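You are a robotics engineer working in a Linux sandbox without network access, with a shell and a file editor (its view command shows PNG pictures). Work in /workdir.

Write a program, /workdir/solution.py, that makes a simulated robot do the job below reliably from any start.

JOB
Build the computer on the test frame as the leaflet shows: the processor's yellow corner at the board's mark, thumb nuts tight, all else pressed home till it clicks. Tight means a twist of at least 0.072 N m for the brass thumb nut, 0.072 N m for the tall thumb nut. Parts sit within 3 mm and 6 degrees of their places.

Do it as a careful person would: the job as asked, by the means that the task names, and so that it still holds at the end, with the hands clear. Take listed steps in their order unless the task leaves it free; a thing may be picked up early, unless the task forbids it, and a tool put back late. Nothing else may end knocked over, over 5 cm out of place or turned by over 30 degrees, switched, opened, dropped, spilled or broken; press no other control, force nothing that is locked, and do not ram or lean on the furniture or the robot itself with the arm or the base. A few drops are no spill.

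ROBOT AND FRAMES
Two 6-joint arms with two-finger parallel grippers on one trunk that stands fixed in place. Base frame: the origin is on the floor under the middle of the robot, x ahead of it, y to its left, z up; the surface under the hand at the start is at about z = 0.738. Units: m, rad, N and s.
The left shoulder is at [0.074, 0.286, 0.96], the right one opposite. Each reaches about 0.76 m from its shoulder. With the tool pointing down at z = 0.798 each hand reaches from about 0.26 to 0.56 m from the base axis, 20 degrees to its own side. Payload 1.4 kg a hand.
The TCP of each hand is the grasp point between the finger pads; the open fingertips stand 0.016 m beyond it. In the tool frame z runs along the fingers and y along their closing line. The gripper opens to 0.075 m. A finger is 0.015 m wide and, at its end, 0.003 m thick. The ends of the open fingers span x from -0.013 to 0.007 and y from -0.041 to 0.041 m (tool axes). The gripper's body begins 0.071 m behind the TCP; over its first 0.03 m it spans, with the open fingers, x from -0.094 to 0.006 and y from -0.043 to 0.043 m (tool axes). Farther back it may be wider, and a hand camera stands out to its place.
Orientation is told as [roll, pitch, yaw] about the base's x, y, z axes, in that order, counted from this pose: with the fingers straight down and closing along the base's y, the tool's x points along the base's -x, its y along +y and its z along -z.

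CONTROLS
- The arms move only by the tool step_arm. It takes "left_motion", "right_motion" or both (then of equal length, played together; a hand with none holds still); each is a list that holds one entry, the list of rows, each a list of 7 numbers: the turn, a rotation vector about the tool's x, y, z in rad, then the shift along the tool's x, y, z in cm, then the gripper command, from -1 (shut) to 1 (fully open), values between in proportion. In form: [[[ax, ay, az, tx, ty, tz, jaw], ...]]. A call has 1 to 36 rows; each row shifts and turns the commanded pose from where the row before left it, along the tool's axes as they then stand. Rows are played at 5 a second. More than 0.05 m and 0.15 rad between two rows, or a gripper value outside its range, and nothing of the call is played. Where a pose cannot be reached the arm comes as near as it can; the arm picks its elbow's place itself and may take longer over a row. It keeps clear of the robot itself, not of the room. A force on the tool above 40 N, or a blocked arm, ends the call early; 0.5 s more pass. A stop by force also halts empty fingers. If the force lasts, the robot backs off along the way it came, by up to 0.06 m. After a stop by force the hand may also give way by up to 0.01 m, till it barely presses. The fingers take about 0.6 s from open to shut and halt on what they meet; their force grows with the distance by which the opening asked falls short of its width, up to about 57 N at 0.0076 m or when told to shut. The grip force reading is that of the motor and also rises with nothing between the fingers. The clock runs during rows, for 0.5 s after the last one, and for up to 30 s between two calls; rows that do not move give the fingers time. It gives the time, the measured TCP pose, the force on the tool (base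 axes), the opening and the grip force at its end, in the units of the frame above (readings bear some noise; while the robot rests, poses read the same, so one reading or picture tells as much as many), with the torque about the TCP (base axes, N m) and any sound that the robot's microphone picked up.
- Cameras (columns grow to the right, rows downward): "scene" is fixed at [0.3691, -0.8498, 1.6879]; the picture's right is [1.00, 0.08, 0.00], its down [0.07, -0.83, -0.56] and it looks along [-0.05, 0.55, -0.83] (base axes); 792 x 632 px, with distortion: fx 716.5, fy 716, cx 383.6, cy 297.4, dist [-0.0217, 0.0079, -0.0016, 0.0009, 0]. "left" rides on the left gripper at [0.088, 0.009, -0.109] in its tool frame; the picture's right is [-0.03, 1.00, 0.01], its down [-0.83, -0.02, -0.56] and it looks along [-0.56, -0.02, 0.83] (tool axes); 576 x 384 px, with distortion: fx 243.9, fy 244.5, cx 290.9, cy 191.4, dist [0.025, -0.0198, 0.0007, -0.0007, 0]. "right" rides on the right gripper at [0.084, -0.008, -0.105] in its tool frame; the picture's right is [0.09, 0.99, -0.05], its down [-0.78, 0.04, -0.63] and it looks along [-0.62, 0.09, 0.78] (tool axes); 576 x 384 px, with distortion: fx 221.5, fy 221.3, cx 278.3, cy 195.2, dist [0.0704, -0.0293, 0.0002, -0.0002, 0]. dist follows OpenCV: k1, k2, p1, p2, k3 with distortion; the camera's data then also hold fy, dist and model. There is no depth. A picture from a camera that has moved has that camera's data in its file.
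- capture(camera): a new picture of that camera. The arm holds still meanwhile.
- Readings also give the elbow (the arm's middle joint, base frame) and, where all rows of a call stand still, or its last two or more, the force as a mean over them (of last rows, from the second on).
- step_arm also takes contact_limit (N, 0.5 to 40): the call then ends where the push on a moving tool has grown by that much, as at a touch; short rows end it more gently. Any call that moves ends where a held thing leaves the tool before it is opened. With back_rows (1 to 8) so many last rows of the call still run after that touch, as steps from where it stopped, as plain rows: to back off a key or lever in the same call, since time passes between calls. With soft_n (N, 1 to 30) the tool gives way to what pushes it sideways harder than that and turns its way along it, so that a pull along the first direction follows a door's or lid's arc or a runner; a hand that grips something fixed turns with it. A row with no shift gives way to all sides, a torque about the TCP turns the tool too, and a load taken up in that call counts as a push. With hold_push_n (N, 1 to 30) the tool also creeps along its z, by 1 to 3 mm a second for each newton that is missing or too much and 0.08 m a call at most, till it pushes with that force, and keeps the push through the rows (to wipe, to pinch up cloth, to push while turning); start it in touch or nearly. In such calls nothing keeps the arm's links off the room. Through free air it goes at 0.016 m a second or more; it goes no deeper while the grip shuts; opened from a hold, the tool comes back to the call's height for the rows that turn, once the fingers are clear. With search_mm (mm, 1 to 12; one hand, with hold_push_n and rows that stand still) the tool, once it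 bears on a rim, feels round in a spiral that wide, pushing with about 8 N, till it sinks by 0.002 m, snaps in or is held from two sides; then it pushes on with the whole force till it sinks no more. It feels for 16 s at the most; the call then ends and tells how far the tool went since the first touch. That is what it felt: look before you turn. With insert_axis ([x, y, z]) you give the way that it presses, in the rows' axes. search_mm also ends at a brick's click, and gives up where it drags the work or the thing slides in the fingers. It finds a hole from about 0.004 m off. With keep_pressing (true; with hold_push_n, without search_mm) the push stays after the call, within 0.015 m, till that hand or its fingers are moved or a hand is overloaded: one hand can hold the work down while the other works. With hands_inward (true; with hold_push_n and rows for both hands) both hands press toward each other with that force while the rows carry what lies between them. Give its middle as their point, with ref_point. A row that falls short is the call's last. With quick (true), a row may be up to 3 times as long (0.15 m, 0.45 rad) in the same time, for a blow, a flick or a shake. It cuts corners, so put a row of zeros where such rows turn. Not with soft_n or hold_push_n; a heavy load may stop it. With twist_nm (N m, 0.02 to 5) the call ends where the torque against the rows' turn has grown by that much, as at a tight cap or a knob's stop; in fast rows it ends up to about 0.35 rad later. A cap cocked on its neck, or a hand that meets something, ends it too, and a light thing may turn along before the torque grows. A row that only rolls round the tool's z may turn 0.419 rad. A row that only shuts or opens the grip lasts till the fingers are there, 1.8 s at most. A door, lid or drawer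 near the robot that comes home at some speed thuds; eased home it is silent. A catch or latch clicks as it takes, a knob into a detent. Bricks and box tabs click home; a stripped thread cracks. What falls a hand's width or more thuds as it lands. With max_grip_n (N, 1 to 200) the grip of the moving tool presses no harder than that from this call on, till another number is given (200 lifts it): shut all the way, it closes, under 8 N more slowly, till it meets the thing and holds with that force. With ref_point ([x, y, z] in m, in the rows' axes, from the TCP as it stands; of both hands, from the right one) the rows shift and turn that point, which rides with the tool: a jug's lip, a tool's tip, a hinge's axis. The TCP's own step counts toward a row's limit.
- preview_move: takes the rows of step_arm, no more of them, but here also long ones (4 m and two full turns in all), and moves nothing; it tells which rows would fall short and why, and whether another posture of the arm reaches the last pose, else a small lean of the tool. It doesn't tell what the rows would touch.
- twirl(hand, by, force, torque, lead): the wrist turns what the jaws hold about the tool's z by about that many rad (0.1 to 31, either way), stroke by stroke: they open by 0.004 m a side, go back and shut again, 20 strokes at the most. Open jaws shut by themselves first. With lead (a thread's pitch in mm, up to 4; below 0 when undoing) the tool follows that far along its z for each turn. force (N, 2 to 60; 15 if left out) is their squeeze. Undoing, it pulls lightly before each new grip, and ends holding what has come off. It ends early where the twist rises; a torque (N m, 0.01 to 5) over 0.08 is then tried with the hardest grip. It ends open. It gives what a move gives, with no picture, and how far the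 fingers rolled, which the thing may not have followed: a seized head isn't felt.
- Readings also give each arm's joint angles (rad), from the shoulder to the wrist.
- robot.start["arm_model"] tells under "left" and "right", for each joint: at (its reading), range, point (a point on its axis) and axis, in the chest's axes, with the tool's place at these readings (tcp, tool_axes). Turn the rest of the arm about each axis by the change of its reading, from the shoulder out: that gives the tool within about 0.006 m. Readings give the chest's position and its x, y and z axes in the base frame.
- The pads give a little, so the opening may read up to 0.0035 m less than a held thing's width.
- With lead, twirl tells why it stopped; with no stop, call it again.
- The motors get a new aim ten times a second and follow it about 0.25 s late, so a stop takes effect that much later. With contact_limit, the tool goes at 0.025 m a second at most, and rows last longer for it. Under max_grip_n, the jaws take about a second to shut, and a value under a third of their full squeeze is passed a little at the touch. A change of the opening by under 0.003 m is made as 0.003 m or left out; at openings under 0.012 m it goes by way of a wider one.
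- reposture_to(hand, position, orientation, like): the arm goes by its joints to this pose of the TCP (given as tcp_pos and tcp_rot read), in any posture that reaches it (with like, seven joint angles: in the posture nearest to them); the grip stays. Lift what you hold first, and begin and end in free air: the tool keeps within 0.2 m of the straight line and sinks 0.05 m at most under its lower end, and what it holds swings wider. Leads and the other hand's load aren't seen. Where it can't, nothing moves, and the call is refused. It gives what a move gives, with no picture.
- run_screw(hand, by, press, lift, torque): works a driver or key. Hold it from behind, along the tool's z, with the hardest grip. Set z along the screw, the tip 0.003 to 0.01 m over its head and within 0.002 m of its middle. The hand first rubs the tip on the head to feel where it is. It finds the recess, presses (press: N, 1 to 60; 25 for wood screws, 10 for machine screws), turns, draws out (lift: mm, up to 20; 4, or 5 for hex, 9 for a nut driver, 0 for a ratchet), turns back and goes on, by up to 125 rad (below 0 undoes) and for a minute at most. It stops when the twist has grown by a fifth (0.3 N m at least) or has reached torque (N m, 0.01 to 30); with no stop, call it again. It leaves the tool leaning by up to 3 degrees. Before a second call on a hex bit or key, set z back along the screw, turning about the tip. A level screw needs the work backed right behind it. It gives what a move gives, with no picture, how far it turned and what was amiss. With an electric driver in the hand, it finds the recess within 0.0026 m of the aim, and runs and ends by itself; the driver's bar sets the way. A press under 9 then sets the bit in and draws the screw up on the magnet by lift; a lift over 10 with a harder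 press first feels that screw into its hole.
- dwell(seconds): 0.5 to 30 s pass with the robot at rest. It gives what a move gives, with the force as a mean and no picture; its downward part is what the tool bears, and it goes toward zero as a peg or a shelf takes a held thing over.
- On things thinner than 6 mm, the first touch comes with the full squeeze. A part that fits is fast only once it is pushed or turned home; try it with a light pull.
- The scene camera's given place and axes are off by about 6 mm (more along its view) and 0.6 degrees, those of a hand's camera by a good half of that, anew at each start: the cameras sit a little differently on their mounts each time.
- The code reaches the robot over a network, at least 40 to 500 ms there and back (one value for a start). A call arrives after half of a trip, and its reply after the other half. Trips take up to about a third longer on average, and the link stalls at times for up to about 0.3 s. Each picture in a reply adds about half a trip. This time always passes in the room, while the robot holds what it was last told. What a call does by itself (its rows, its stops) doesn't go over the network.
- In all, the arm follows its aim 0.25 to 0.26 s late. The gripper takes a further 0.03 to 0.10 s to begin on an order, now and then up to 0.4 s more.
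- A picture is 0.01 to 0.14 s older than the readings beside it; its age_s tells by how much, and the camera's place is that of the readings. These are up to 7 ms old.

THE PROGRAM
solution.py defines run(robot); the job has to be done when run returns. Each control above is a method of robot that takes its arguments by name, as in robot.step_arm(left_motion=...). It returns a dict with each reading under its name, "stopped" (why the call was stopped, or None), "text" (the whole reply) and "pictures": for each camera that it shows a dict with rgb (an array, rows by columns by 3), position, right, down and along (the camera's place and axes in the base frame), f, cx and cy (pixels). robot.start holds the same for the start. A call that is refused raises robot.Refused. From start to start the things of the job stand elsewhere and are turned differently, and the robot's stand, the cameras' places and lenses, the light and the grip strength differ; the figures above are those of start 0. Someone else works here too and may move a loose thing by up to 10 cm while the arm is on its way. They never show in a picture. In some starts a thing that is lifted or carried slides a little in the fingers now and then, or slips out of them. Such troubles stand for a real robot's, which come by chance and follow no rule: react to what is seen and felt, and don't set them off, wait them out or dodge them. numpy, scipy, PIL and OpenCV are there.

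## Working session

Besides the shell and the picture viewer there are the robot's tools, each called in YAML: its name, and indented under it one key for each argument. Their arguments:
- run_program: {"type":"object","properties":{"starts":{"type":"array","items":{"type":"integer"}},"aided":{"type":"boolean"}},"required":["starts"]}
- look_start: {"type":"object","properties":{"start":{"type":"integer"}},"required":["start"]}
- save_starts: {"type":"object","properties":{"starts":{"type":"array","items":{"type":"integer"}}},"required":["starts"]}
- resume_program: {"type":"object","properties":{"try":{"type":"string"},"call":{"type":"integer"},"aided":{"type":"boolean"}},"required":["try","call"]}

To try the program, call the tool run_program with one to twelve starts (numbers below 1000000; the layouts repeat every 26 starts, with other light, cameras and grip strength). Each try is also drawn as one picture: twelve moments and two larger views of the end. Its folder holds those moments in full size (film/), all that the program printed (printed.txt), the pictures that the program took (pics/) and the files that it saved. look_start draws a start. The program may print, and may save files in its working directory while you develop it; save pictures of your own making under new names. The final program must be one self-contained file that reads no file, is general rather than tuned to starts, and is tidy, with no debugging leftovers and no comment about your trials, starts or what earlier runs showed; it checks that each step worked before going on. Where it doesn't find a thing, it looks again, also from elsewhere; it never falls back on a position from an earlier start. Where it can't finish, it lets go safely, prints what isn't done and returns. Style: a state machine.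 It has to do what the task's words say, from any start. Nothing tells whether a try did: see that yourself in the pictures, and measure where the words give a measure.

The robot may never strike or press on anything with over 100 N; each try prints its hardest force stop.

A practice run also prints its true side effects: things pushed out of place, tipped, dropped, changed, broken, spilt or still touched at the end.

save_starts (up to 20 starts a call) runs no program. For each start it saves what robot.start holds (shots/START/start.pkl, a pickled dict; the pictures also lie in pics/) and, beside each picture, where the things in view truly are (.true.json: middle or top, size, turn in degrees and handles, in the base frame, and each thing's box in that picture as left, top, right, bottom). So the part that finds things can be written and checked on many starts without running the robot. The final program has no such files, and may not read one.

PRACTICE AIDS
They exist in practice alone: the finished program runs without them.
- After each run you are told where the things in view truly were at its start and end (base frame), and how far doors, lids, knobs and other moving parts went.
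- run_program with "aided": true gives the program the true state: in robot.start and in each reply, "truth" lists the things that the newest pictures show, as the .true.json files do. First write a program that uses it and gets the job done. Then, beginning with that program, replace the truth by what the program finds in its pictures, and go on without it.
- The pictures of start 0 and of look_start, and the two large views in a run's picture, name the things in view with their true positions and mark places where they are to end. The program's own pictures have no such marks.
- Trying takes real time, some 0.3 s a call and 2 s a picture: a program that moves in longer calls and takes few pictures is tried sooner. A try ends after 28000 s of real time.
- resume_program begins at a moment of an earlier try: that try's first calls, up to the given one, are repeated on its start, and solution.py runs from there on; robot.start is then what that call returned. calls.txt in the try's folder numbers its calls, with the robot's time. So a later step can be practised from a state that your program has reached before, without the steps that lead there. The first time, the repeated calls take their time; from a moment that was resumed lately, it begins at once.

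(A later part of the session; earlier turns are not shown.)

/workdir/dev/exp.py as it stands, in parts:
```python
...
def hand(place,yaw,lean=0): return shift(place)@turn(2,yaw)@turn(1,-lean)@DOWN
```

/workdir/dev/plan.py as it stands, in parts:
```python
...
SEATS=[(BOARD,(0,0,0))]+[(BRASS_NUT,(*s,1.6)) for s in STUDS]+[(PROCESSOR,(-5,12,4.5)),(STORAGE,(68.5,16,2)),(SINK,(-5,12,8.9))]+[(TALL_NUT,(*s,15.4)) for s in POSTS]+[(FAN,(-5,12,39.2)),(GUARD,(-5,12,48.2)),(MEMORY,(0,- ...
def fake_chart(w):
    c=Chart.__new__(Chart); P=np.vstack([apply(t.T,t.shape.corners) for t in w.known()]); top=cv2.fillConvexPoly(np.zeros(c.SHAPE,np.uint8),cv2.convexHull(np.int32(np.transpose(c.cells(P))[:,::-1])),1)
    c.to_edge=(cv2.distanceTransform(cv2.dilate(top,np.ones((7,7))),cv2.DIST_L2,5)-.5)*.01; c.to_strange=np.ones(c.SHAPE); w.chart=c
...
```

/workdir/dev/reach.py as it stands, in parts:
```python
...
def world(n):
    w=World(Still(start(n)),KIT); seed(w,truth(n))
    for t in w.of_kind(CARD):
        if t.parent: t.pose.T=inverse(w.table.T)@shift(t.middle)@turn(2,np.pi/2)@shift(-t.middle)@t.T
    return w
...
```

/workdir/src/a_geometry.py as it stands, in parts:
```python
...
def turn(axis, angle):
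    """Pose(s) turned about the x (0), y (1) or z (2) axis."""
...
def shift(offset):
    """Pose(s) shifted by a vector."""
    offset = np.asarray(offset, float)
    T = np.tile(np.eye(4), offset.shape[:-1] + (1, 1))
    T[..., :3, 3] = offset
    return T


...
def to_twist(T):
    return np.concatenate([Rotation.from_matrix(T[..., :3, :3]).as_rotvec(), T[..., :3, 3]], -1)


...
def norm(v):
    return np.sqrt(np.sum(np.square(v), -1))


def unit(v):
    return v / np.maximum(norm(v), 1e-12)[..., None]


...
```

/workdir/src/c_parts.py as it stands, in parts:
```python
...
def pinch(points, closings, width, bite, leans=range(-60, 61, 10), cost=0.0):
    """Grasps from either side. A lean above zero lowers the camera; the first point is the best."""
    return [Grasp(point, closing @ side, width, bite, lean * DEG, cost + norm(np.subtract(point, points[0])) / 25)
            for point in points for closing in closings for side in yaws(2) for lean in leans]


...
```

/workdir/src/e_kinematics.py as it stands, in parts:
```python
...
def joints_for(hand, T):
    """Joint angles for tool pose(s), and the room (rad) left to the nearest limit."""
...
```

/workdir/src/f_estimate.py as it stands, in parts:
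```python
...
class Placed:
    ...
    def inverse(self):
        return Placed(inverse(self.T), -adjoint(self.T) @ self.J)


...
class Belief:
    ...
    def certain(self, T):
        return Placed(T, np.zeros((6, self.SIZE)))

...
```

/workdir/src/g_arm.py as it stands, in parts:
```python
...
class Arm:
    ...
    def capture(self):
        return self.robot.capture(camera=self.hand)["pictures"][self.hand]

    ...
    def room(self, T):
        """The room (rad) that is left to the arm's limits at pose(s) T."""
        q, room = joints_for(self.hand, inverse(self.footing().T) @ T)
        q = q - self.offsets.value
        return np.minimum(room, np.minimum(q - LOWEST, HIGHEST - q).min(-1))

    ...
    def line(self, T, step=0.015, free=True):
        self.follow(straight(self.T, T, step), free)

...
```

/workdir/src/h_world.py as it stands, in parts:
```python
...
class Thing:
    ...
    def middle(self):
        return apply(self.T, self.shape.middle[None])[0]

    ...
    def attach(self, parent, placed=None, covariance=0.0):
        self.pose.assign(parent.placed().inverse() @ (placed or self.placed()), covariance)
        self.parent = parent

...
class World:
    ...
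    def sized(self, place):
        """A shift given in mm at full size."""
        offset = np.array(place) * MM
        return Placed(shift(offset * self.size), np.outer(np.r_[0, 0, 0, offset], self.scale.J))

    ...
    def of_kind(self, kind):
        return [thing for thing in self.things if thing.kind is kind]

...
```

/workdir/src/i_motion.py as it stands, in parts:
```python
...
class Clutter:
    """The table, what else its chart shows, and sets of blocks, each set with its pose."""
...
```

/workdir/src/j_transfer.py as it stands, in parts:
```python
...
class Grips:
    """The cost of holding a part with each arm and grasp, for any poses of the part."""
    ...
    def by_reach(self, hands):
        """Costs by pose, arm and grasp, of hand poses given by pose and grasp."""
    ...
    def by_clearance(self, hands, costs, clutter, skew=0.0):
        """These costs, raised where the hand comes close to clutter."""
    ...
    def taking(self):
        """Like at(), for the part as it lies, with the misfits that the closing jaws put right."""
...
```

```bash
cd /workdir && cat dev/h.py dev/mock.py dev/plan.py dev/core.py dev/sv.py dev/t2.py; cat tools/last.sh tools/o.sh tools/sub.py; cat solution.py
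```

```text
"""harness for physics experiments on the final layers"""
import os; os.environ['OMP_NUM_THREADS']='1';os.environ['OPENBLAS_NUM_THREADS']='1'
import sys; sys.path[:0]=['/workdir/dev','/workdir/tools']
import core, pickle, traceback, time
from core import *
from mfit import overlay
cv2.setNumThreads(1)
def seed(w,TT):
    f=[t for t in TT if t['name']=='test frame'][0]; w.scale.value[0]=f['size'][0]/.21; w.table.T=shift((0,0,f['foot_top_z'][0]))
    P=w.belief.P; P[w.scale.rows,w.scale.rows]=.004**2; P[w.table.rows,w.table.rows]*=.01
    for t in TT:
        th=next((x for x in w.things if x.kind.name in t['name'] and not x.parent),None)
        if th is None: continue
        R=turn(2,t['yaw']*DEG)@(ON_X_FACES[0] if t['tilt']>45 else np.eye(4))
        if th.kind is CARD: R=turn(2,t['yaw']*DEG)@ON_X_FACES[0]
        T=shift(np.array(t['centre'])-R[:3,:3]@th.shape.middle)@R; T[2,3]+=t['foot_top_z'][0]-apply(T,th.shape.corners)[:,2].min()
        th.attach(w.table,w.table.placed()@(inverse(w.table.T)@T)); k=4 if th.kind is CARD else .05 if th.shape.radius>.1 else .5
        th.pose.loosen(th.play(shift(th.middle),(k,k,1),(.7,.7,.3)))
class H:
    def __init__(s,robot):
        s.robot=robot; s.w=World(robot,KIT); s.L,s.R=s.w.arms; seed(s.w,robot.start['truth']); s.n=0
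    def t(s,kind,i=0): return s.w.of_kind(kind)[i]
    def see(s,arm,things=None,tag='',show=(),quiet=False):
        if arm is None: return
        v=s.w.look(arm); out=[]
        for t in (s.w.known() if things is None else things):
            r=s.w.track(v,t)
            if r is not None: f,sur,miss=s.w.last; out.append(f'{t.kind.name[:6]} {"ok" if r else "NO"} q{f.quality:.2f} s{sur:.0f}'+(f' {(miss*1e3).round(1)}' if things else ''))
        s.n+=1
        if not quiet: print(f'  see#{s.n}',tag,arm.hand,'; '.join(out))
        im=cv2.resize(v.rgb[:,:,::-1].clip(0,255),None,fx=2,fy=2,interpolation=cv2.INTER_CUBIC); im=(255*(im.clip(0,255)/255)**.75).astype(np.uint8); cv2.imwrite(f'r{s.n:03d}.jpg',im)
        for t in (s.w.known() if things is None else things):
            T=s.w.seen_from(v,t.placed()).T; o=Outline(v,t.shape,T,s.w.bodies(v,[t]),2,900)
            if len(o.points):
                for u,k in zip(o.pixels,o.pull(T,.8)[1]): cv2.circle(im,tuple(((u*2+.5)*16).astype(int)),8,(255,255,0) if k>.4 else (255,0,255),-1,cv2.LINE_AA,4)
        cv2.imwrite(f'o{s.n:03d}.jpg',im); return v
    def calib(s,arm,points,n=2,d=.24):
        used=[]
        for p in points:
            for k in range(n):
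                pref=lambda D:2*np.maximum(D[:,2]+.75,0)*4+sum(np.exp(-norm(D-u)**2/.3)*2 for u in used[-4:])
                T,c=next(vantage(s.w,arm,p,d,pref)); go(s.w,arm,T); used.append(unit(p-(T@arm.mount.T)[:3,3]))
                v=s.see(arm,quiet=True); s.w.see_fingers(v)
    def truth(s,name):
        for t in s.robot.capture(camera='scene')['truth']:
            if name in t['name']: print('TRUTH',{k:v for k,v in t.items() if k not in('box','size')})
    def say(s,a,tag,T=None):
        r=a.reply; X=a.T
        extra=[l for l in a.heard.replace('chest axes','\nchest').split('\n') if l and not l.startswith(('left_','right_','clock','chest','left joints','right joints'))]; a.heard=''
        print(tag,'t%.0f'%r['clock'],(X[:3,3]*1e3).round(1) if T is None else 'err %s %s'%(((X[:3,3]-T[:3,3])*1e3).round(1),(to_twist(inverse(T)@X)[:3]*1e3).round(0)),'F',r[a.hand+'_force'],'op %.1f'%(a.opening*1e3),extra or '')
def wrap(fn):
    def run(robot):
        e=H(robot)
        try: fn(e)
        except Exception: traceback.print_exc(file=sys.stdout)
        print('\n'*2000)
    return run
def best_leg(e,th,goals,arms=(0,1)):
    G=Grips(e.w,th,th.kind.grasps); A=G.at(th.T@th.kind.turns); B=G.at(goals)
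    C=A.min(0)+B.min(0); C[[a for a in (0,1) if a not in arms]]=np.inf; a,g=np.unravel_index(C.argmin(),C.shape)
    print('leg',th.kind.name,a,'lean %.0f'%(G.grasps[g].lean/DEG),'w',G.grasps[g].width,'cost',A.min(0)[a,g].round(2),B.min(0)[a,g].round(2)); assert np.isfinite(C.min())
    return Leg(e.w.arms[a],G.grasps[g],th.kind.turns[A[:,a,g].argmin()],goals[B[:,a,g].argmin()],True,C.min())
def xpick(e,th,leg,lift=.03):
    w,a=e.w,leg.arm; th.relabel(leg.turned); hand=lambda:th.T@leg.grasp.tool(w.size)
    a.jaws=gape(w,leg.grasp); go(w,a,backed_off(hand(),.045)); v=e.see(a,[th],'hover'); w.see_fingers(v)
    a.line(backed_off(hand(),.025)); e.see(a,[th],'near')
    a.line(hand(),.008); e.say(a,'down',hand()); a.settle(hand(),1e-3,3); e.say(a,'settled',hand()); e.see(a,[th],'at')
    a.grip(0,th.kind.squeeze); e.say(a,'gripped',hand())
    th.attach(a,covariance=th.play(a.T@shift((0,0,.01)),(2,8,3),(1,2,1)))
    # between the jaws
    rel=th.pose.placed()@leg.grasp.tool(w.size); tw=to_twist(rel.T); w.belief.update(rel.J[[0,2,4]],-tw[[0,2,4]],np.diag([1/.015**2,1/.015**2,1/.0004**2]))
    e.see(a,[th],'held')
    if lift: a.line(raised(a.T,lift),.008); e.say(a,'lifted'); e.see(a,[th],'lifted'); print('in hand',(to_twist(th.pose.T@leg.grasp.tool(w.size))*1e3).round(1))
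def rel(th,S):
    return (to_twist(inverse(S)@th.T)*1e3).round(1)
def xhover(e,th,base,seat,heights,watch=None):
    w,a=e.w,th.parent; hand=lambda h:raised(base.T@seat,h)@inverse(th.pose.T); watch=watch or [base]
    for k,h in enumerate(heights):
        if k==0 and h>.015: go(w,a,hand(h))
        else: a.line(hand(h),.006); a.settle(hand(h))
        e.see(a,[*watch,th],'hover'); print('   rel',rel(th,base.T@seat))
    return hand
def xpush(e,th,base,seat,F,n=3,tag='push',see=True,watch=None):
    a=th.parent; S=base.T@seat; h=(inverse(S)@th.T)[2,3]; T=raised(S,h)@inverse(th.pose.T)
    a.exert([T]*n,[-UP*F*k for k in np.linspace(.5,1,n)],S[:3,3]); e.say(a,f'{tag} {F}N rel {rel(th,S)}')
    if see: e.see(a,[*(watch or [base]),th],tag); print('   rel',rel(th,base.T@seat))
def helper(e,a,point,d=.2):
    b=e.w.other(a); own=unit(point-a.camera().T[:3,3]); cl=Clutter.around(e.w,b)
    for T,c in vantage(e.w,b,point,d,lambda D:3*abs(D@own)+4*abs(D[:,2]+.55)):
        if cl.gap(T,hand_balls(b,b.opening))>.025: travel(e.w,b,T); return b
def save(e,name='world.pkl'):
    for a in e.w.arms: a.robot=None; a.reply={k:v for k,v in a.reply.items() if k!='pictures'}
    e.w.last=None; pickle.dump(e.w,open(name,'wb'))
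    for a in e.w.arms: a.robot=e.robot
def wrap(fn,src=None):
    def run(robot):
        if src:
            e=H.__new__(H); e.robot=robot; e.n=0; e.w=pickle.load(open(f'/workdir/runs/{src}','rb')); e.L,e.R=e.w.arms
            K={k.name:k for k in vars(core).values() if isinstance(k,Kind)}
            for t in e.w.things: t.kind=K[t.kind.name]
            for a in e.w.arms:
                a.robot=robot
                if type(robot).__name__=='Mock': robot.T[a.hand]=a.command
        else: e=H(robot)
        try: fn(e)
        except Exception: traceback.print_exc(file=sys.stdout)
        save(e); print('\n'*2500)
    return run
def resume(src): return lambda fn: wrap(fn,src)
def xboard(e):
    w=e.w; F,B=e.t(FRAME),e.t(BOARD)
    e.calib(e.R,[F.middle,e.t(FAN).middle,e.t(SINK).middle],2)
    e.calib(e.L,[B.middle,F.middle],3)
    seat=w.sized((0,0,25.2)).T
    leg=best_leg(e,B,(F.T@seat)[None]); xpick(e,B,leg,.05); a=leg.arm
    hand=xhover(e,B,F,seat,[.03,.016,.014])
    a.line(hand(-.002),.002,free=False); xpush(e,B,F,seat,5)
    a.grip(gape(w,leg.grasp)); B.attach(F,F.placed()@seat,spread(.2,.5)); a.line(backed_off(a.T)); e.see(a,[F,B]); e.truth('mainboard')
def draw(w,v,things=None,z=2):
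    im=cv2.resize(v.rgb[:,:,::-1].clip(0,255),None,fx=z,fy=z,interpolation=cv2.INTER_CUBIC); im=(255*(im.clip(0,255)/255)**.75).astype(np.uint8)
    for t in (w.known() if things is None else things):
        T=w.seen_from(v,t.placed()).T; o=Outline(v,t.shape,T,w.bodies(v,[t]),2,900)
        if len(o.points):
            for u,k in zip(o.pixels,o.pull(T,.8)[1]): cv2.circle(im,tuple(((u*z+(z-1)/2)*16).astype(int)),8,(255,255,0) if k>.4 else (255,0,255),-1,cv2.LINE_AA,4)
    return im
def crop(w,v,p,half=.09,things=None,size=250):
    c=apply(inverse(v.arm.camera().T),np.array(p)[None])[0]; u=v.project(c); r=half*v.focal[0]/c[2]
    if c[2]<0 or not v.valid[v.cells(u)]: return None
    z=int(np.clip(size/2/r,1,6))+1; im=draw(w,v,things,z); k=size/(2*r*z)
    return cv2.warpAffine(im,np.array([[k,0,size/2-k*u[0]*z],[0,k,size/2-k*u[1]*z]]),(size,size))
"""kinematic stand-in for the robot: catches Python errors before a real try"""
import sys; sys.path[:0]=['/workdir/dev','/workdir/tools','/workdir']
from h import *
from truth import truth,start
class Mock:
    class Refused(Exception): pass
    def __init__(s,n):
        s.start=dict(start(n)); s.start['truth']=truth(n); s.r=dict(s.start); s.r['text']=''; s.r['stopped']=None; s.calls=0
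        s.T={h:pose(Rotation.from_euler('xyz',s.r[h+'_tcp_rot']).as_matrix(),s.r[h+'_tcp_pos'])@DOWN for h in SHOULDER}; s.width=lambda h:.012
    def reply(s,h):
        s.calls+=1; q,room=joints_for(h,s.T[h]); s.r[h+'_joint angles']=np.insert(q*JOINT_SIGNS[h]+JOINT_ZEROS,2,0); return dict(s.r)
    def step_arm(s,**k):
        h='left' if 'left_motion' in k else 'right'
        for r in k[h+'_motion'][0]:
            assert norm(np.array(r[:3]))<.42 and norm(np.array(r[3:6]))<5; s.T[h]=s.T[h]@from_twist(np.r_[r[:3],np.array(r[3:6])/100]); s.r['clock']+=.2
        s.r['clock']+=.8; s.r[h+'_opening']=(r[6]+1)/2*.075 or s.width(h); return s.reply(h)
    def reposture_to(s,hand,position,orientation,like): s.T[hand]=pose(Rotation.from_euler('xyz',orientation).as_matrix(),position)@DOWN; return s.reply(hand)
    def twirl(s,hand,**k): return s.reply(hand)
    def capture(s,camera): return dict(pictures=s.start['pictures'],truth=[])
if __name__=='__main__':
    os.makedirs('/tmp/mock',exist_ok=True); os.chdir('/tmp/mock')
    World.learn=lambda *a:None
    real=World.track; n=[0]
    def track(s,v,t,*a,**k):
        n[0]+=1
        if n[0]<30: real(s,v,t,*a,**k)
    World.track=track
    import solution; solution.run(Mock(int(sys.argv[1])))
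import sys; sys.path[:0]=['/workdir/dev']
from reach import *
SEATS=[(BOARD,(0,0,0))]+[(BRASS_NUT,(*s,1.6)) for s in STUDS]+[(PROCESSOR,(-5,12,4.5)),(STORAGE,(68.5,16,2)),(SINK,(-5,12,8.9))]+[(TALL_NUT,(*s,15.4)) for s in POSTS]+[(FAN,(-5,12,39.2)),(GUARD,(-5,12,48.2)),(MEMORY,(0,-36,2)),(MEMORY,(0,-60,2)),(STICK,(0,-78,2)),(CARD,(-73,2,2))]
def fake_chart(w):
    c=Chart.__new__(Chart); P=np.vstack([apply(t.T,t.shape.corners) for t in w.known()]); top=cv2.fillConvexPoly(np.zeros(c.SHAPE,np.uint8),cv2.convexHull(np.int32(np.transpose(c.cells(P))[:,::-1])),1)
    c.to_edge=(cv2.distanceTransform(cv2.dilate(top,np.ones((7,7))),cv2.DIST_L2,5)-.5)*.01; c.to_strange=np.ones(c.SHAPE); w.chart=c
if __name__=='__main__':
  for n in map(int,sys.argv[1:]):
    w=world(n); fake_chart(w); F=w.of_kind(FRAME)[0]; done=[]; o=[]; t0=time.time()
    for kind,p in SEATS:
        goal=F.T@w.sized(np.add(p,(0,0,25.2))).T; c=[t for t in w.of_kind(kind) if t.parent and t not in done]
        if not c: continue
        t=min(c,key=lambda t:norm(t.middle-(goal[:3,3] if kind is not MEMORY else 0))); leg=plan_leg(w,t,goal); o.append(kind.name[:3]+' '+(t.note if leg else 'NONE' +('(take)' if not np.isfinite(Grips(w,t).taking()[0].min()) else '')))
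        if leg and float(t.note.split()[0])<5: o.pop()
        t.attach(w.table,w.belief.certain(goal)); done.append(t)
    print(n,'%.0fs'%(time.time()-t0),'studs',[int(100*min(norm((F.T@w.sized((*s,0)).T)[:2,3]-SHOULDER[h][:2]) for h in SHOULDER)) for s in STUDS],'; '.join(o),flush=True)
import glob as _g
for _f in sorted(_g.glob('/workdir/src/[a-z]_*.py')):
    exec(compile(open(_f).read(),_f,'exec'))
np.set_printoptions(precision=4,suppress=True,linewidth=170)
"""offline replay of a recorded survey"""
import sys; sys.path[:0]=['/workdir/dev','/workdir/tools']
from h import *
import glob
class Still:
    def __init__(s,start): s.start=dict(start,text='',stopped=None); s.pic=start['pictures']
    def capture(s,camera): return dict(pictures=s.pic)
def load(n,kit):
    log,TT,st=pickle.load(open(sorted(glob.glob(f'/workdir/runs/*_start{n}/survey.pkl'))[-1],'rb'))
    rb=Still(st); w=World(rb,kit); views=[]
    for a in w.arms: w.see_fingers(w.look(a))
    for hand,q,side,op,oq,pic in log:
        a=w.arms[hand=='right']; a.q,a.side,a.opening=q,side,op; w.other(a).q=oq; rb.pic={hand:pic}; views.append(w.look(a))
    return w,views,TT
import sys; sys.path[:0]=['/workdir/dev']
from sv import *
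TRAY.name='slotted stand'
def survey(n):
    w,views,TT=load(n,KIT); t0=time.time()
    for v in views[::4]: w.see_fingers(v)
    for kinds in (KIT[:7],[TRAY],[MEMORY],[STICK,PROCESSOR],[BRASS_NUT,TALL_NUT]): discover(w,views,kinds)
    w.chart=Chart(w,views)
    t1=time.time(); H={t:[] for t in w.things}
    for v in views:
        v.arm.fade(np.zeros(6))
        for t in w.known(): H[t].append(w.track(v,t))
    out=[]; d=[(np.arctan2(*x['centre'][1::-1])-np.arctan2(*t.middle[1::-1])) for t in w.known() for x in TT if t.kind in KIT[:7] and t.kind.name in x['name']]; G=turn(2,-np.median(d))
    for x in TT: x['centre']=G[:3,:3]@x['centre']; x['yaw']-=np.degrees(np.median(d))
    for t in w.things:
        if not t.parent: out.append(f'{t.kind.name[:4]} MISSING'); continue
        c=[x for x in TT if t.kind.name in x['name']]; s=f'{t.kind.name[:4]} {t.weight*100:.0f}/{t.kind.next*100:.0f} +{H[t].count(True)}-{H[t].count(False)}'
        if c:
            x=min(c,key=lambda x:norm(x['centre']-t.middle)); R=t.T[:3,:3]; d=-R[:,1] if t.kind is CARD else -R[:,2] if x['tilt']>45 else R[:,0]
            per=360/len(t.kind.turns) if x['tilt']<45 else 360
            dy=(np.degrees(np.arctan2(d[1],d[0]))-x['yaw']+per/2)%per-per/2; e=norm(x['centre']-t.middle)*1e3
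            if e>8 or abs(dy)>6: s+=f' !!{e:.0f}mm {dy:.0f}deg'
        if np.isfinite(t.certainty): s+=f' c{t.certainty:.0f}'
        out.append(s)
    f=[t for t in TT if t['name']=='test frame'][0]
    print(n,'%.0f+%.0fs'%(t1-t0,time.time()-t1),'scale %.3f/%.3f level %.1f'%(w.size,f['size'][0]/.21,(w.level-f['foot_top_z'][0])*1e3),'; '.join(out),flush=True)
    for a in w.arms: a.robot=None
    return w,views,TT
if __name__=='__main__':
    for n in sys.argv[1:]:
        w,views,TT=survey(int(n))
        im=np.dstack([w.chart.to_edge>0]*3)*np.uint8(120); im[w.chart.to_strange<0]=(0,0,255); im=cv2.resize(im,None,fx=2,fy=2,interpolation=0)
        for t in w.known(): cv2.fillConvexPoly(im,cv2.convexHull(np.int32((apply(t.T,t.shape.corners)[:,:2]-Chart.CORNER)[:,::-1]*200+1)),(0,255,0))
        cv2.imwrite(f'/tmp/chart{n}.png',im[::-1,::-1][30:,30:-30]); w.last=None; pickle.dump((w,views,TT),open(f'/tmp/w{n}.pkl','wb'))
#!/bin/bash
d=$(ls -d /workdir/runs/*${1:+_start$1} | tail -1); echo $d; grep -v '^$' $d/printed.txt | sed 's/  */ /g; s/\[ /[/g' | cut -c1-${2:-260}
#!/bin/bash
# o.sh start cols scale names...
d=$(ls -d /workdir/runs/*_start$1 | tail -1); c=$2; s=$3; shift 3
python - "$d" $c $s "$@" <<'P'
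import sys; sys.path.insert(0,'/workdir/tools')
from mont import *
import os
d,c,s,*N=sys.argv[1:]
mont([f'{d}/{n[0]}{int(n[1:]):03d}.jpg' for n in N],'/workdir/v/a.png',int(c),float(s),eval(os.environ.get('CROP','None')))
P
def sub(f,a,b,n=1):
    f=f if '/' in f else __import__('glob').glob(f'/workdir/src/{f}_*.py')[0]
    s=open(f).read(); assert a in s,(f,a); open(f,'w').write(s.replace(a,b,n))
import sys; sys.path[:0]=['/workdir/dev','/workdir/tools']
from h import *
SURVEY = [(55, 0.24, -10, 0, 0), (38, 0.40, 8, 0, -20), (10, 0.40, 12, 10, 20), (15, 0.32, -8, -12, -30),
          (-20, 0.25, -10, 12, 25), (-15, 0.40, 10, -10, -20), (-42, 0.40, 8, 0, 15), (-45, 0.33, -5, 0, 0)]
def run(robot):
    t0=time.time(); w=World(robot,KIT); log=[]; TT={}
    for a in w.arms: a.jaws=.004
    park(w,w.arms[1])
    for a in w.arms:
        out=np.sign(SHOULDER[a.hand][1])
        for az,r,lean,side,roll in SURVEY:
            T=shift(SHOULDER[a.hand])@turn(2,out*az*DEG)@shift((r,0,-0.01))@turn(1,-lean*DEG)@turn(0,side*DEG)@turn(2,roll*DEG)@DOWN
            assert a.room(T)>.05,(az,a.room(T),a.angles(T))
            go(w,a,T); rep=robot.capture(camera=a.hand); log.append((a.hand,a.q,a.side,a.opening,w.other(a).q,rep['pictures'][a.hand]))
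            for t in rep['truth']: TT[t['name'],tuple(t['centre'])]=t
    pickle.dump((log,list(TT.values()),{k:v for k,v in robot.start.items()}),open('survey.pkl','wb')); print(time.time()-t0,len(TT),'\n'*2500)
```

View /workdir/start0/pics/000_scene.png

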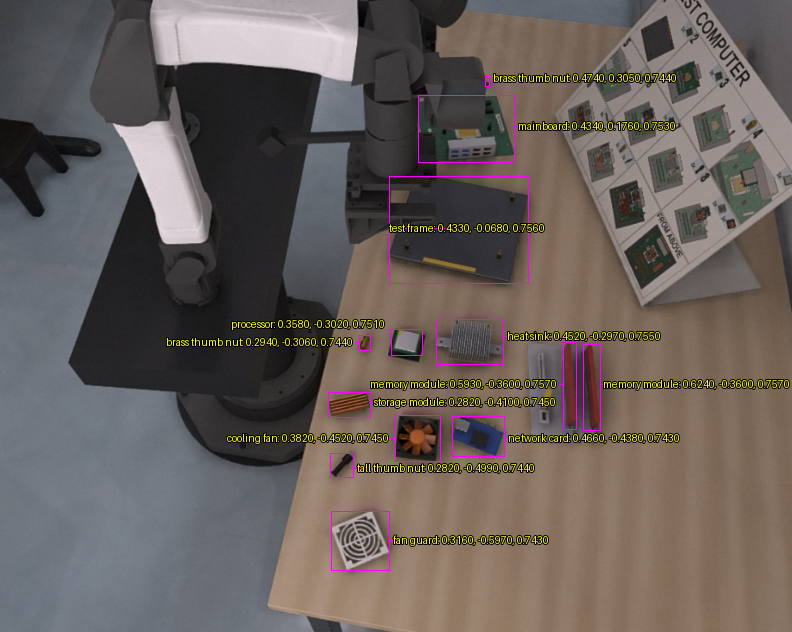

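```bash
cd /workdir && cat dev/reach.py tools/truth.py; ls v | head -50; ls runs | tail -30; ls shots | tr '\n' ' '
```

```text
import sys; sys.path[:0]=['/workdir/dev']
from sv import *
from truth import truth,start
def world(n):
    w=World(Still(start(n)),KIT); seed(w,truth(n))
    for t in w.of_kind(CARD):
        if t.parent: t.pose.T=inverse(w.table.T)@shift(t.middle)@turn(2,np.pi/2)@shift(-t.middle)@t.T
    return w
if __name__=='__main__':
  for n in range(26):
    w=world(n); o=[]
    for t in w.known():
        if not t.kind.grasps: continue
        G=Grips(w,t,t.kind.grasps); H=(t.T@t.kind.turns[::6 if len(t.kind.turns)>4 else 1])[:,None]@G.tools; best=None
        tab=Clutter(w.level,[])
        def ok(H,slant=.02):
            for k,a in enumerate(w.arms):
                m=(a.room(H)>.02)&np.isfinite(G.own[k])&(abs(H[...,2,1])<slant)
                if m.any() and (tab.gap(H[m],hand_balls(a,.02)[20:])>.002).any(): return True
        if ok(H): continue
        c=shift(t.middle); r=min(norm(t.middle[:2]-SHOULDER[h][:2]) for h in SHOULDER)
        tw=next((d for d in range(5,91,5) if any(ok(c@turn(2,s*d*DEG)@inverse(c)@H) for s in(1,-1))),None)
        sl=next((d for d in range(5,61,5) if any(ok(H@turn(0,s*d*DEG),1) for s in(1,-1))),None)
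        h=min(SHOULDER,key=lambda h:norm(t.middle-SHOULDER[h])); u=unit((SHOULDER[h]-t.middle)*[1,1,0])
        dr=next((d for d in range(10,200,10) if ok(shift(u*d*MM)@H)),None)
        o.append(f'{t.kind.name[:5]} r{r:.2f} tw{tw} sl{sl} d{dr}')
    if o: print(n,'; '.join(o))
import json,pickle
def truth(s):
    T={}
    for c in ['scene','left','right']:
        for t in json.load(open(f'/workdir/shots/{s}/pics/000_{c}.true.json'))['things']:
            T[(t['name'],tuple(t['centre']))]=t
    return [T[k] for k in sorted(T)]
def start(s): return pickle.load(open(f'/workdir/shots/{s}/start.pkl','rb'))
a.png
b.png
c.png
007_start23
007_start5
008_start0
008_start23
008_start6
009_start0
009_start23
009_start6
010_start0
011_start0
012_start0
013_start0
014_start0
015_start0
016_start0
017_start0
018_start0
019_start0
020_start0
021_start0
022_start0
023_start100
023_start101
023_start102
023_start103
025_start106
025_start109
025_start114
025_start118
025_start124
0 1 10 11 12 13 14 15 16 17 18 19 2 20 21 22 23 24 25 26 27 3 4 5 52 6 7 8 9 
```

```bash
cd /workdir && cat > /tmp/c.py <<'E'
import sys; sys.path[:0]=['/workdir/dev']
from plan import *
for n in (0,1,3,8):
    w=world(n); fake_chart(w); F=w.of_kind(FRAME)[0]; done=[]
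    for kind,p in SEATS:
        goal=F.T@w.sized(np.add(p,(0,0,25.2))).T; c=[t for t in w.of_kind(kind) if t.parent and t not in done]
        if not c: continue
        t=c[0]
        if kind is CARD:
            G=Grips(w,t); A=G.taking()[0]; B=G.at(goal)[0]
            def show(C):
                o={}
                for a,g in np.argwhere(np.isfinite(C)):
                    gr=G.grasps[g]; d=-gr.hand[:3,2]; key=('LR'[a],tuple((gr.point*1e3).round().astype(int).tolist()),round(gr.width*1e3)); o.setdefault(key,set()).add(round(np.degrees(np.arctan2(d[0],d[2]))) if abs(gr.hand[1,1])>.5 else 'x%d'%round(gr.lean/DEG))
                return {k:sorted(v,key=str) for k,v in o.items()}
            print(n,'up',t.T[2,:3].round(1)); print(' take',show(A)); print(' end',show(B))
            if n==0: print(' own',show(G.own[:1]))
        t.attach(w.table,w.belief.certain(goal)); done.append(t)
E
python /tmp/c.py
```

```text
0 up [1. 0. 0.]
 take {('R', (0, 0, 39), 68): [100, 80, 90], ('R', (0, 0, 14), 68): [100, 80, 90], ('R', (0, -28, 27), 39): ['x100', 'x90'], ('R', (0, 28, 27), 39): ['x100', 'x90'], ('R', (4, 26, 22), 17): [100, 110, 120, 130, 50, 60, 70, 80, 90, 'x100', 'x110', 'x120', 'x130', 'x70', 'x80', 'x90']}
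 end {('L', (0, -4, 34), 8): ['x-30', 'x40', 'x50', 'x60'], ('L', (0, 0, 39), 68): [30, 40, 50], ('R', (0, -4, 34), 8): ['x0', 'x10', 'x20', 'x30', 'x40', 'x50', 'x60'], ('R', (0, 0, 39), 68): [10, 20, 30, 40, 50], ('R', (0, 0, 14), 68): [10]}
 own {('L', (0, -4, 34), 8): ['x-10', 'x-20', 'x-30', 'x-40', 'x-50', 'x-60', 'x0', 'x10', 'x20', 'x30', 'x40', 'x50', 'x60'], ('L', (0, 0, 39), 68): [-10, -100, -110, -120, -130, -140, -20, -30, -40, -50, -60, -70, -80, -90, 0, 10, 100, 110, 120, 130, 140, 20, 30, 40, 50, 60, 70, 80, 90], ('L', (0, 0, 14), 68): [-10, -100, -110, -120, -130, -140, -20, -30, -40, -50, -60, -70, -80, -90, 0, 10, 100, 110, 120, 130, 140, 20, 30, 40, 50, 60, 70, 80, 90], ('L', (0, -28, 27), 39): ['x-10', 'x-20', 'x-30', 'x-40', 'x-50', 'x-60', 'x-70', 'x-80', 'x-90', 'x0', 'x10', 'x100', 'x110', 'x120', 'x130', 'x140', 'x20', 'x30', 'x40', 'x50', 'x60', 'x70', 'x80', 'x90'], ('L', (0, 28, 27), 39): ['x-100', 'x-110', 'x-120', 'x-130', 'x-140', 'x-40', 'x-50', 'x-60', 'x-70', 'x-80', 'x-90', 'x100', 'x110', 'x120', 'x130', 'x140', 'x90'], ('L', (-4, 26, 22), 17): [-100, -110, -120, -130, -140, -40, -50, -60, -70, -80, -90, 'x-100', 'x-110', 'x-120', 'x-40', 'x-50', 'x-60', 'x-70', 'x-80', 'x-90', 'x100', 'x110', 'x120', 'x130', 'x140', 'x60', 'x70', 'x80', 'x90'], ('L', (4, 26, 22), 17): [100, 110, 120, 130, 140, 40, 50, 60, 70, 80, 90, 'x-100', 'x-110', 'x-120', 'x-40', 'x-50', 'x-60', 'x-70', 'x-80', 'x-90', 'x100', 'x110', 'x120', 'x130', 'x140', 'x60', 'x70', 'x80', 'x90']}
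1 up [1. 0. 0.]
 take {('R', (4, 26, 22), 17): [40, 'x130', 'x140']}
 end {('L', (0, -4, 34), 8): ['x-10', 'x-20', 'x-30', 'x0', 'x10', 'x20', 'x30', 'x40', 'x50', 'x60'], ('L', (0, 0, 39), 68): [-10, -20, -30, -40, -50, -60, 0], ('L', (0, 0, 14), 68): [-30, -40, -50, -60], ('L', (-4, 26, 22), 17): [-60], ('R', (0, -4, 34), 8): ['x30', 'x40', 'x50', 'x60']}
3 up [1. 0. 0.]
 take {('L', (4, 26, 22), 17): ['x-40', 'x-50'], ('R', (0, 0, 39), 68): [100, 90], ('R', (0, 0, 14), 68): [100, 90], ('R', (0, -28, 27), 39): ['x-80', 'x-90', 'x100', 'x90'], ('R', (0, 28, 27), 39): ['x-80', 'x-90', 'x100', 'x90'], ('R', (4, 26, 22), 17): [100, 110, 120, 130, 140, 60, 70, 80, 90, 'x-100', 'x-110', 'x-120', 'x-40', 'x-50', 'x-60', 'x-70', 'x-80', 'x-90', 'x100', 'x110', 'x120', 'x130', 'x140', 'x60', 'x70', 'x80', 'x90']}
 end {('L', (0, 0, 39), 68): [30, 40, 50], ('R', (0, -4, 34), 8): ['x40', 'x50', 'x60'], ('R', (0, 0, 39), 68): [50]}
8 up [1. 0. 0.]
 take {('R', (0, 0, 39), 68): [100, 90], ('R', (0, 0, 14), 68): [100, 90], ('R', (0, -28, 27), 39): ['x-80', 'x-90', 'x100', 'x90'], ('R', (0, 28, 27), 39): ['x-80', 'x-90', 'x100', 'x90'], ('R', (4, 26, 22), 17): [100, 110, 120, 130, 60, 70, 80, 90, 'x-100', 'x-110', 'x-120', 'x-50', 'x-60', 'x-70', 'x-80', 'x-90', 'x100', 'x110', 'x120', 'x130', 'x60', 'x70', 'x80', 'x90']}
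 end {('L', (0, -4, 34), 8): ['x10', 'x20', 'x30', 'x40', 'x50', 'x60'], ('L', (0, 0, 39), 68): [-10, -20, -30, -40, -50, -60, 0], ('L', (0, 0, 14), 68): [-10, -20, -30, -40, -50, -60, 0], ('L', (-4, 26, 22), 17): [-40, -60], ('R', (0, -4, 34), 8): ['x50', 'x60'], ('R', (0, 0, 39), 68): [50]}
```

```bash
cd /workdir && cat > /tmp/c.py <<'E'
import sys; sys.path[:0]=['/workdir/dev']
from plan import *
MEMORY.grasps=pinch([(x, 0, 25) for x in (0, -25, 25, -45, 45,-58,58)], ALONG_Y, 6.9, MIDWAY,range(-65,66,5))
for n in range(26):
    w=world(n); fake_chart(w); F=w.of_kind(FRAME)[0]; done=[]; o=[]
    for kind,p in SEATS:
        goal=F.T@w.sized(np.add(p,(0,0,25.2))).T; c=[t for t in w.of_kind(kind) if t.parent and t not in done]
        if not c: continue
        t=min(c,key=lambda t:norm(t.middle[:2]))
        G=Grips(w,t); A,_,mis=G.taking(); B=G.at(goal)[0]; a,g=np.unravel_index(A.argmin(),A.shape)
        sk=norm(to_twist(mis[a,g])[:3])/DEG if np.isfinite(A.min()) else 99
        h=min(SHOULDER,key=lambda h:norm(t.middle-SHOULDER[h])); u=(SHOULDER[h]-t.middle)*[1,1,0]; r=norm(u); u=unit(u)
        if sk>(8 if kind is MEMORY else 20):
            T0=t.T; m=shift(t.middle)
            def ok(X):
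                H=(X@t.kind.turns)[:,None]@G.tools; return np.isfinite(G.by_clearance(H,G.by_reach(H),Clutter(w.level,[])).min())
            d=next((d for d in range(0,200,10) if ok(shift(u*d*MM)@T0)),None)
            d2=next((d for d in range(0,200,10) if any(ok(shift(u*d*MM)@m@turn(2,s*.4)@inverse(m)@T0) for s in(1,-1))),None)
            o.append(f'TAKE {kind.name[:4]} r{r:.2f} sk{sk:.0f} d{d}/{d2}')
        if B.min()>2.2: o.append(f'seat {kind.name[:4]} {B.min():.1f}')
        t.attach(w.table,w.belief.certain(goal)); done.append(t)
    print(n,F.middle[:2].round(2),'; '.join(o),flush=True)
E
python /tmp/c.py
```

```text
0 [ 0.43 -0.07] TAKE memo r0.57 sk14 d40/0
1 [0.5  0.08] 
2 [0.52 0.02] TAKE main r0.72 sk99 d100/60
3 [0.5  0.04] 
4 [0.62 0.02] seat bras inf; seat stor 3.6
5 [ 0.48 -0.23] 
6 [0.46 0.01] 
7 [0.53 0.14] TAKE cool r0.70 sk99 d50/40; TAKE memo r0.59 sk21 d50/0; TAKE memo r0.63 sk28 d90/20
8 [0.54 0.03] seat main 2.5; TAKE memo r0.61 sk14 d50/0
9 [ 0.56 -0.03] 
10 [0.47 0.34] 
11 [ 0.46 -0.06] 
12 [ 0.56 -0.02] TAKE tall r0.32 sk99 dNone/None; TAKE memo r0.65 sk28 d120/50; TAKE memo r0.68 sk35 d150/80
13 [0.54 0.16] seat main 2.2
14 [0.53 0.09] 
15 [0.45 0.01] 
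16 [0.5  0.08] 
17 [0.52 0.05] 
18 [0.48 0.14] 
19 [0.52 0.05] 
20 [0.54 0.06] TAKE memo r0.65 sk14 d50/0; TAKE netw r0.71 sk28 d30/10
21 [0.46 0.14] 
22 [0.55 0.12] seat main 2.3; TAKE memo r0.59 sk14 d50/0; TAKE memo r0.62 sk21 d80/20
23 [0.47 0.08] 
24 [0.51 0.22] seat main 2.3
25 [0.56 0.28] 
```

```bash
cd /workdir && cat > solution.py <<'E'
import sys; sys.path[:0]=['/workdir/dev','/workdir/tools']
from h import *
def run(robot):
    w=World(robot,KIT); L,R=w.arms; P=np.array([.33,0,.93])
    def at(a,d):
        s=np.sign(SHOULDER[a.hand][1]); return shift(P)@turn(2,-s*65*DEG)@turn(1,-55*DEG)@DOWN@shift((0,0,-d-.016))
    for a in w.arms: a.jaws=.012; print(a.room(at(a,.0)),a.room(at(a,.08)))
    try:
        R.line(at(R,.08),.03); L.line(at(L,.08),.03); L.line(at(L,0))
        for d in (.06,.04,.03,.02,.01,0,-.01):
            st=to_twist(inverse(at(R,.08))@at(R,d)); r=robot.preview_move(right_motion=[[[0,0,0,*(st[3:]*100).tolist(),2*.012/.075-1]]]); print(d,r['text'][:400])
        for d in (.06,.04,.03,.02,.01,0):
            R.heard=''; R.line(at(R,d)); print(d,(inverse(at(R,d))@R.T)[:3,3]*1e3,[l for l in R.heard.split('\n') if l and not l.startswith(('left','right','clock','chest'))])
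    except Exception: traceback.print_exc(file=sys.stdout)
    robot.capture(camera='right'); print('\n'*2500)
E
python - <<'E'
import sys; sys.path[:0]=['/workdir/dev']
from core import *
P=np.array([.33,0,.93])
for h in SHOULDER:
  for d in (0,.08):
    s=np.sign(SHOULDER[h][1]); T=shift(P)@turn(2,-s*65*DEG)@turn(1,-55*DEG)@DOWN@shift((0,0,-d-.016)); print(joints_for(h,T))
E
```

```text
(array([-0.7114, -0.0743,  0.7552, -1.5968, -0.343 , -0.2527]), np.float64(0.7278077345141898))
(array([-0.5937, -0.376 ,  0.7845, -1.2944, -0.4353, -0.3317]), np.float64(0.6985415686993628))
(array([ 0.7114, -0.0743,  0.7552, -1.5968,  0.343 ,  0.2527]), np.float64(0.7278077345141898))
(array([ 0.5937, -0.376 ,  0.7845, -1.2944,  0.4353,  0.3317]), np.float64(0.6985415686993628))
```

run_program:
  starts: [0]
  aided: true

```text
start 0: the program ran to its end; ended at 18 s after 19 calls; force stops 0; side effects: none; picture: runs/026_start0/film.png
truly, at the start (base frame, m): test frame middle [0.433, -0.068, 0.756], turned 169.0 degrees; mainboard middle [0.434, 0.176, 0.753], turned -168.0 degrees; processor middle [0.358, -0.302, 0.751], turned -99.0 degrees; heat sink middle [0.452, -0.297, 0.755], turned -5.0 degrees; brass thumb nut middle [0.326, 0.064, 0.744], turned 63.0 degrees; brass thumb nut middle [0.294, -0.306, 0.744], turned 75.0 degrees; brass thumb nut middle [0.389, 0.335, 0.744], turned -174.0 degrees; brass thumb nut middle [0.474, 0.305, 0.744], turned 100.0 degrees; storage module middle [0.282, -0.41, 0.745], turned -71.0 degrees; tall thumb nut middle [0.32, 0.138, 0.744], turned -120.0 degrees; tall thumb nut middle [0.282, -0.499, 0.744], turned -125.0 degrees; cooling fan middle [0.382, -0.452, 0.745], turned -2.0 degrees; fan guard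 middle [0.316, -0.597, 0.743], turned -63.0 degrees; memory module middle [0.593, -0.36, 0.757], turned 90.0 degrees; memory module middle [0.624, -0.36, 0.757], turned 90.0 degrees; network card middle [0.466, -0.438, 0.743], turned -18.0 degrees
truly, at the end (base frame, m): test frame middle [0.433, -0.068, 0.756], turned 169.0 degrees; mainboard middle [0.434, 0.176, 0.753], turned -168.0 degrees; processor middle [0.358, -0.302, 0.751], turned -99.0 degrees; heat sink middle [0.452, -0.297, 0.755], turned -5.0 degrees; brass thumb nut middle [0.326, 0.064, 0.744], turned 63.0 degrees; brass thumb nut middle [0.294, -0.306, 0.744], turned 75.0 degrees; brass thumb nut middle [0.389, 0.335, 0.744], turned -174.0 degrees; brass thumb nut middle [0.474, 0.305, 0.744], turned 100.0 degrees; storage module middle [0.282, -0.41, 0.745], turned -71.0 degrees; tall thumb nut middle [0.32, 0.138, 0.744], turned -120.0 degrees; tall thumb nut middle [0.282, -0.499, 0.744], turned -125.0 degrees; cooling fan middle [0.382, -0.452, 0.745], turned -2.0 degrees; fan guard middle [0.316, -0.597, 0.743], turned -63.0 degrees; memory module middle [0.593, -0.36, 0.757], turned 90.0 degrees; memory module middle [0.624, -0.36, 0.757], turned 90.0 degrees; network card middle [0.466, -0.438, 0.743], turned -18.0 degrees
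```

```bash
cd /workdir && bash tools/last.sh 0 420
```

```text
/workdir/runs/026_start0
0.7278077345141898 0.6985415686993628
0.7278077345141898 0.6985415686993628
0.06 every row is in reach
0.04 every row is in reach
0.03 every row is in reach
0.02 every row is in reach
0.01 every row is in reach
0 every row is in reach
-0.01 every row is in reach
0.06 [0.4665 0.2071 0.1092] []
0.04 [3.1597 0.9964 0.6353] []
0.03 [1.8614 0.5473 -0.3304] []
0.02 [1.2385 0.4226 0.2141] []
0.01 [0.4995 -0.1852 0.1921] []
0 [-0.4576 -2.3405 -3.4529] []
```

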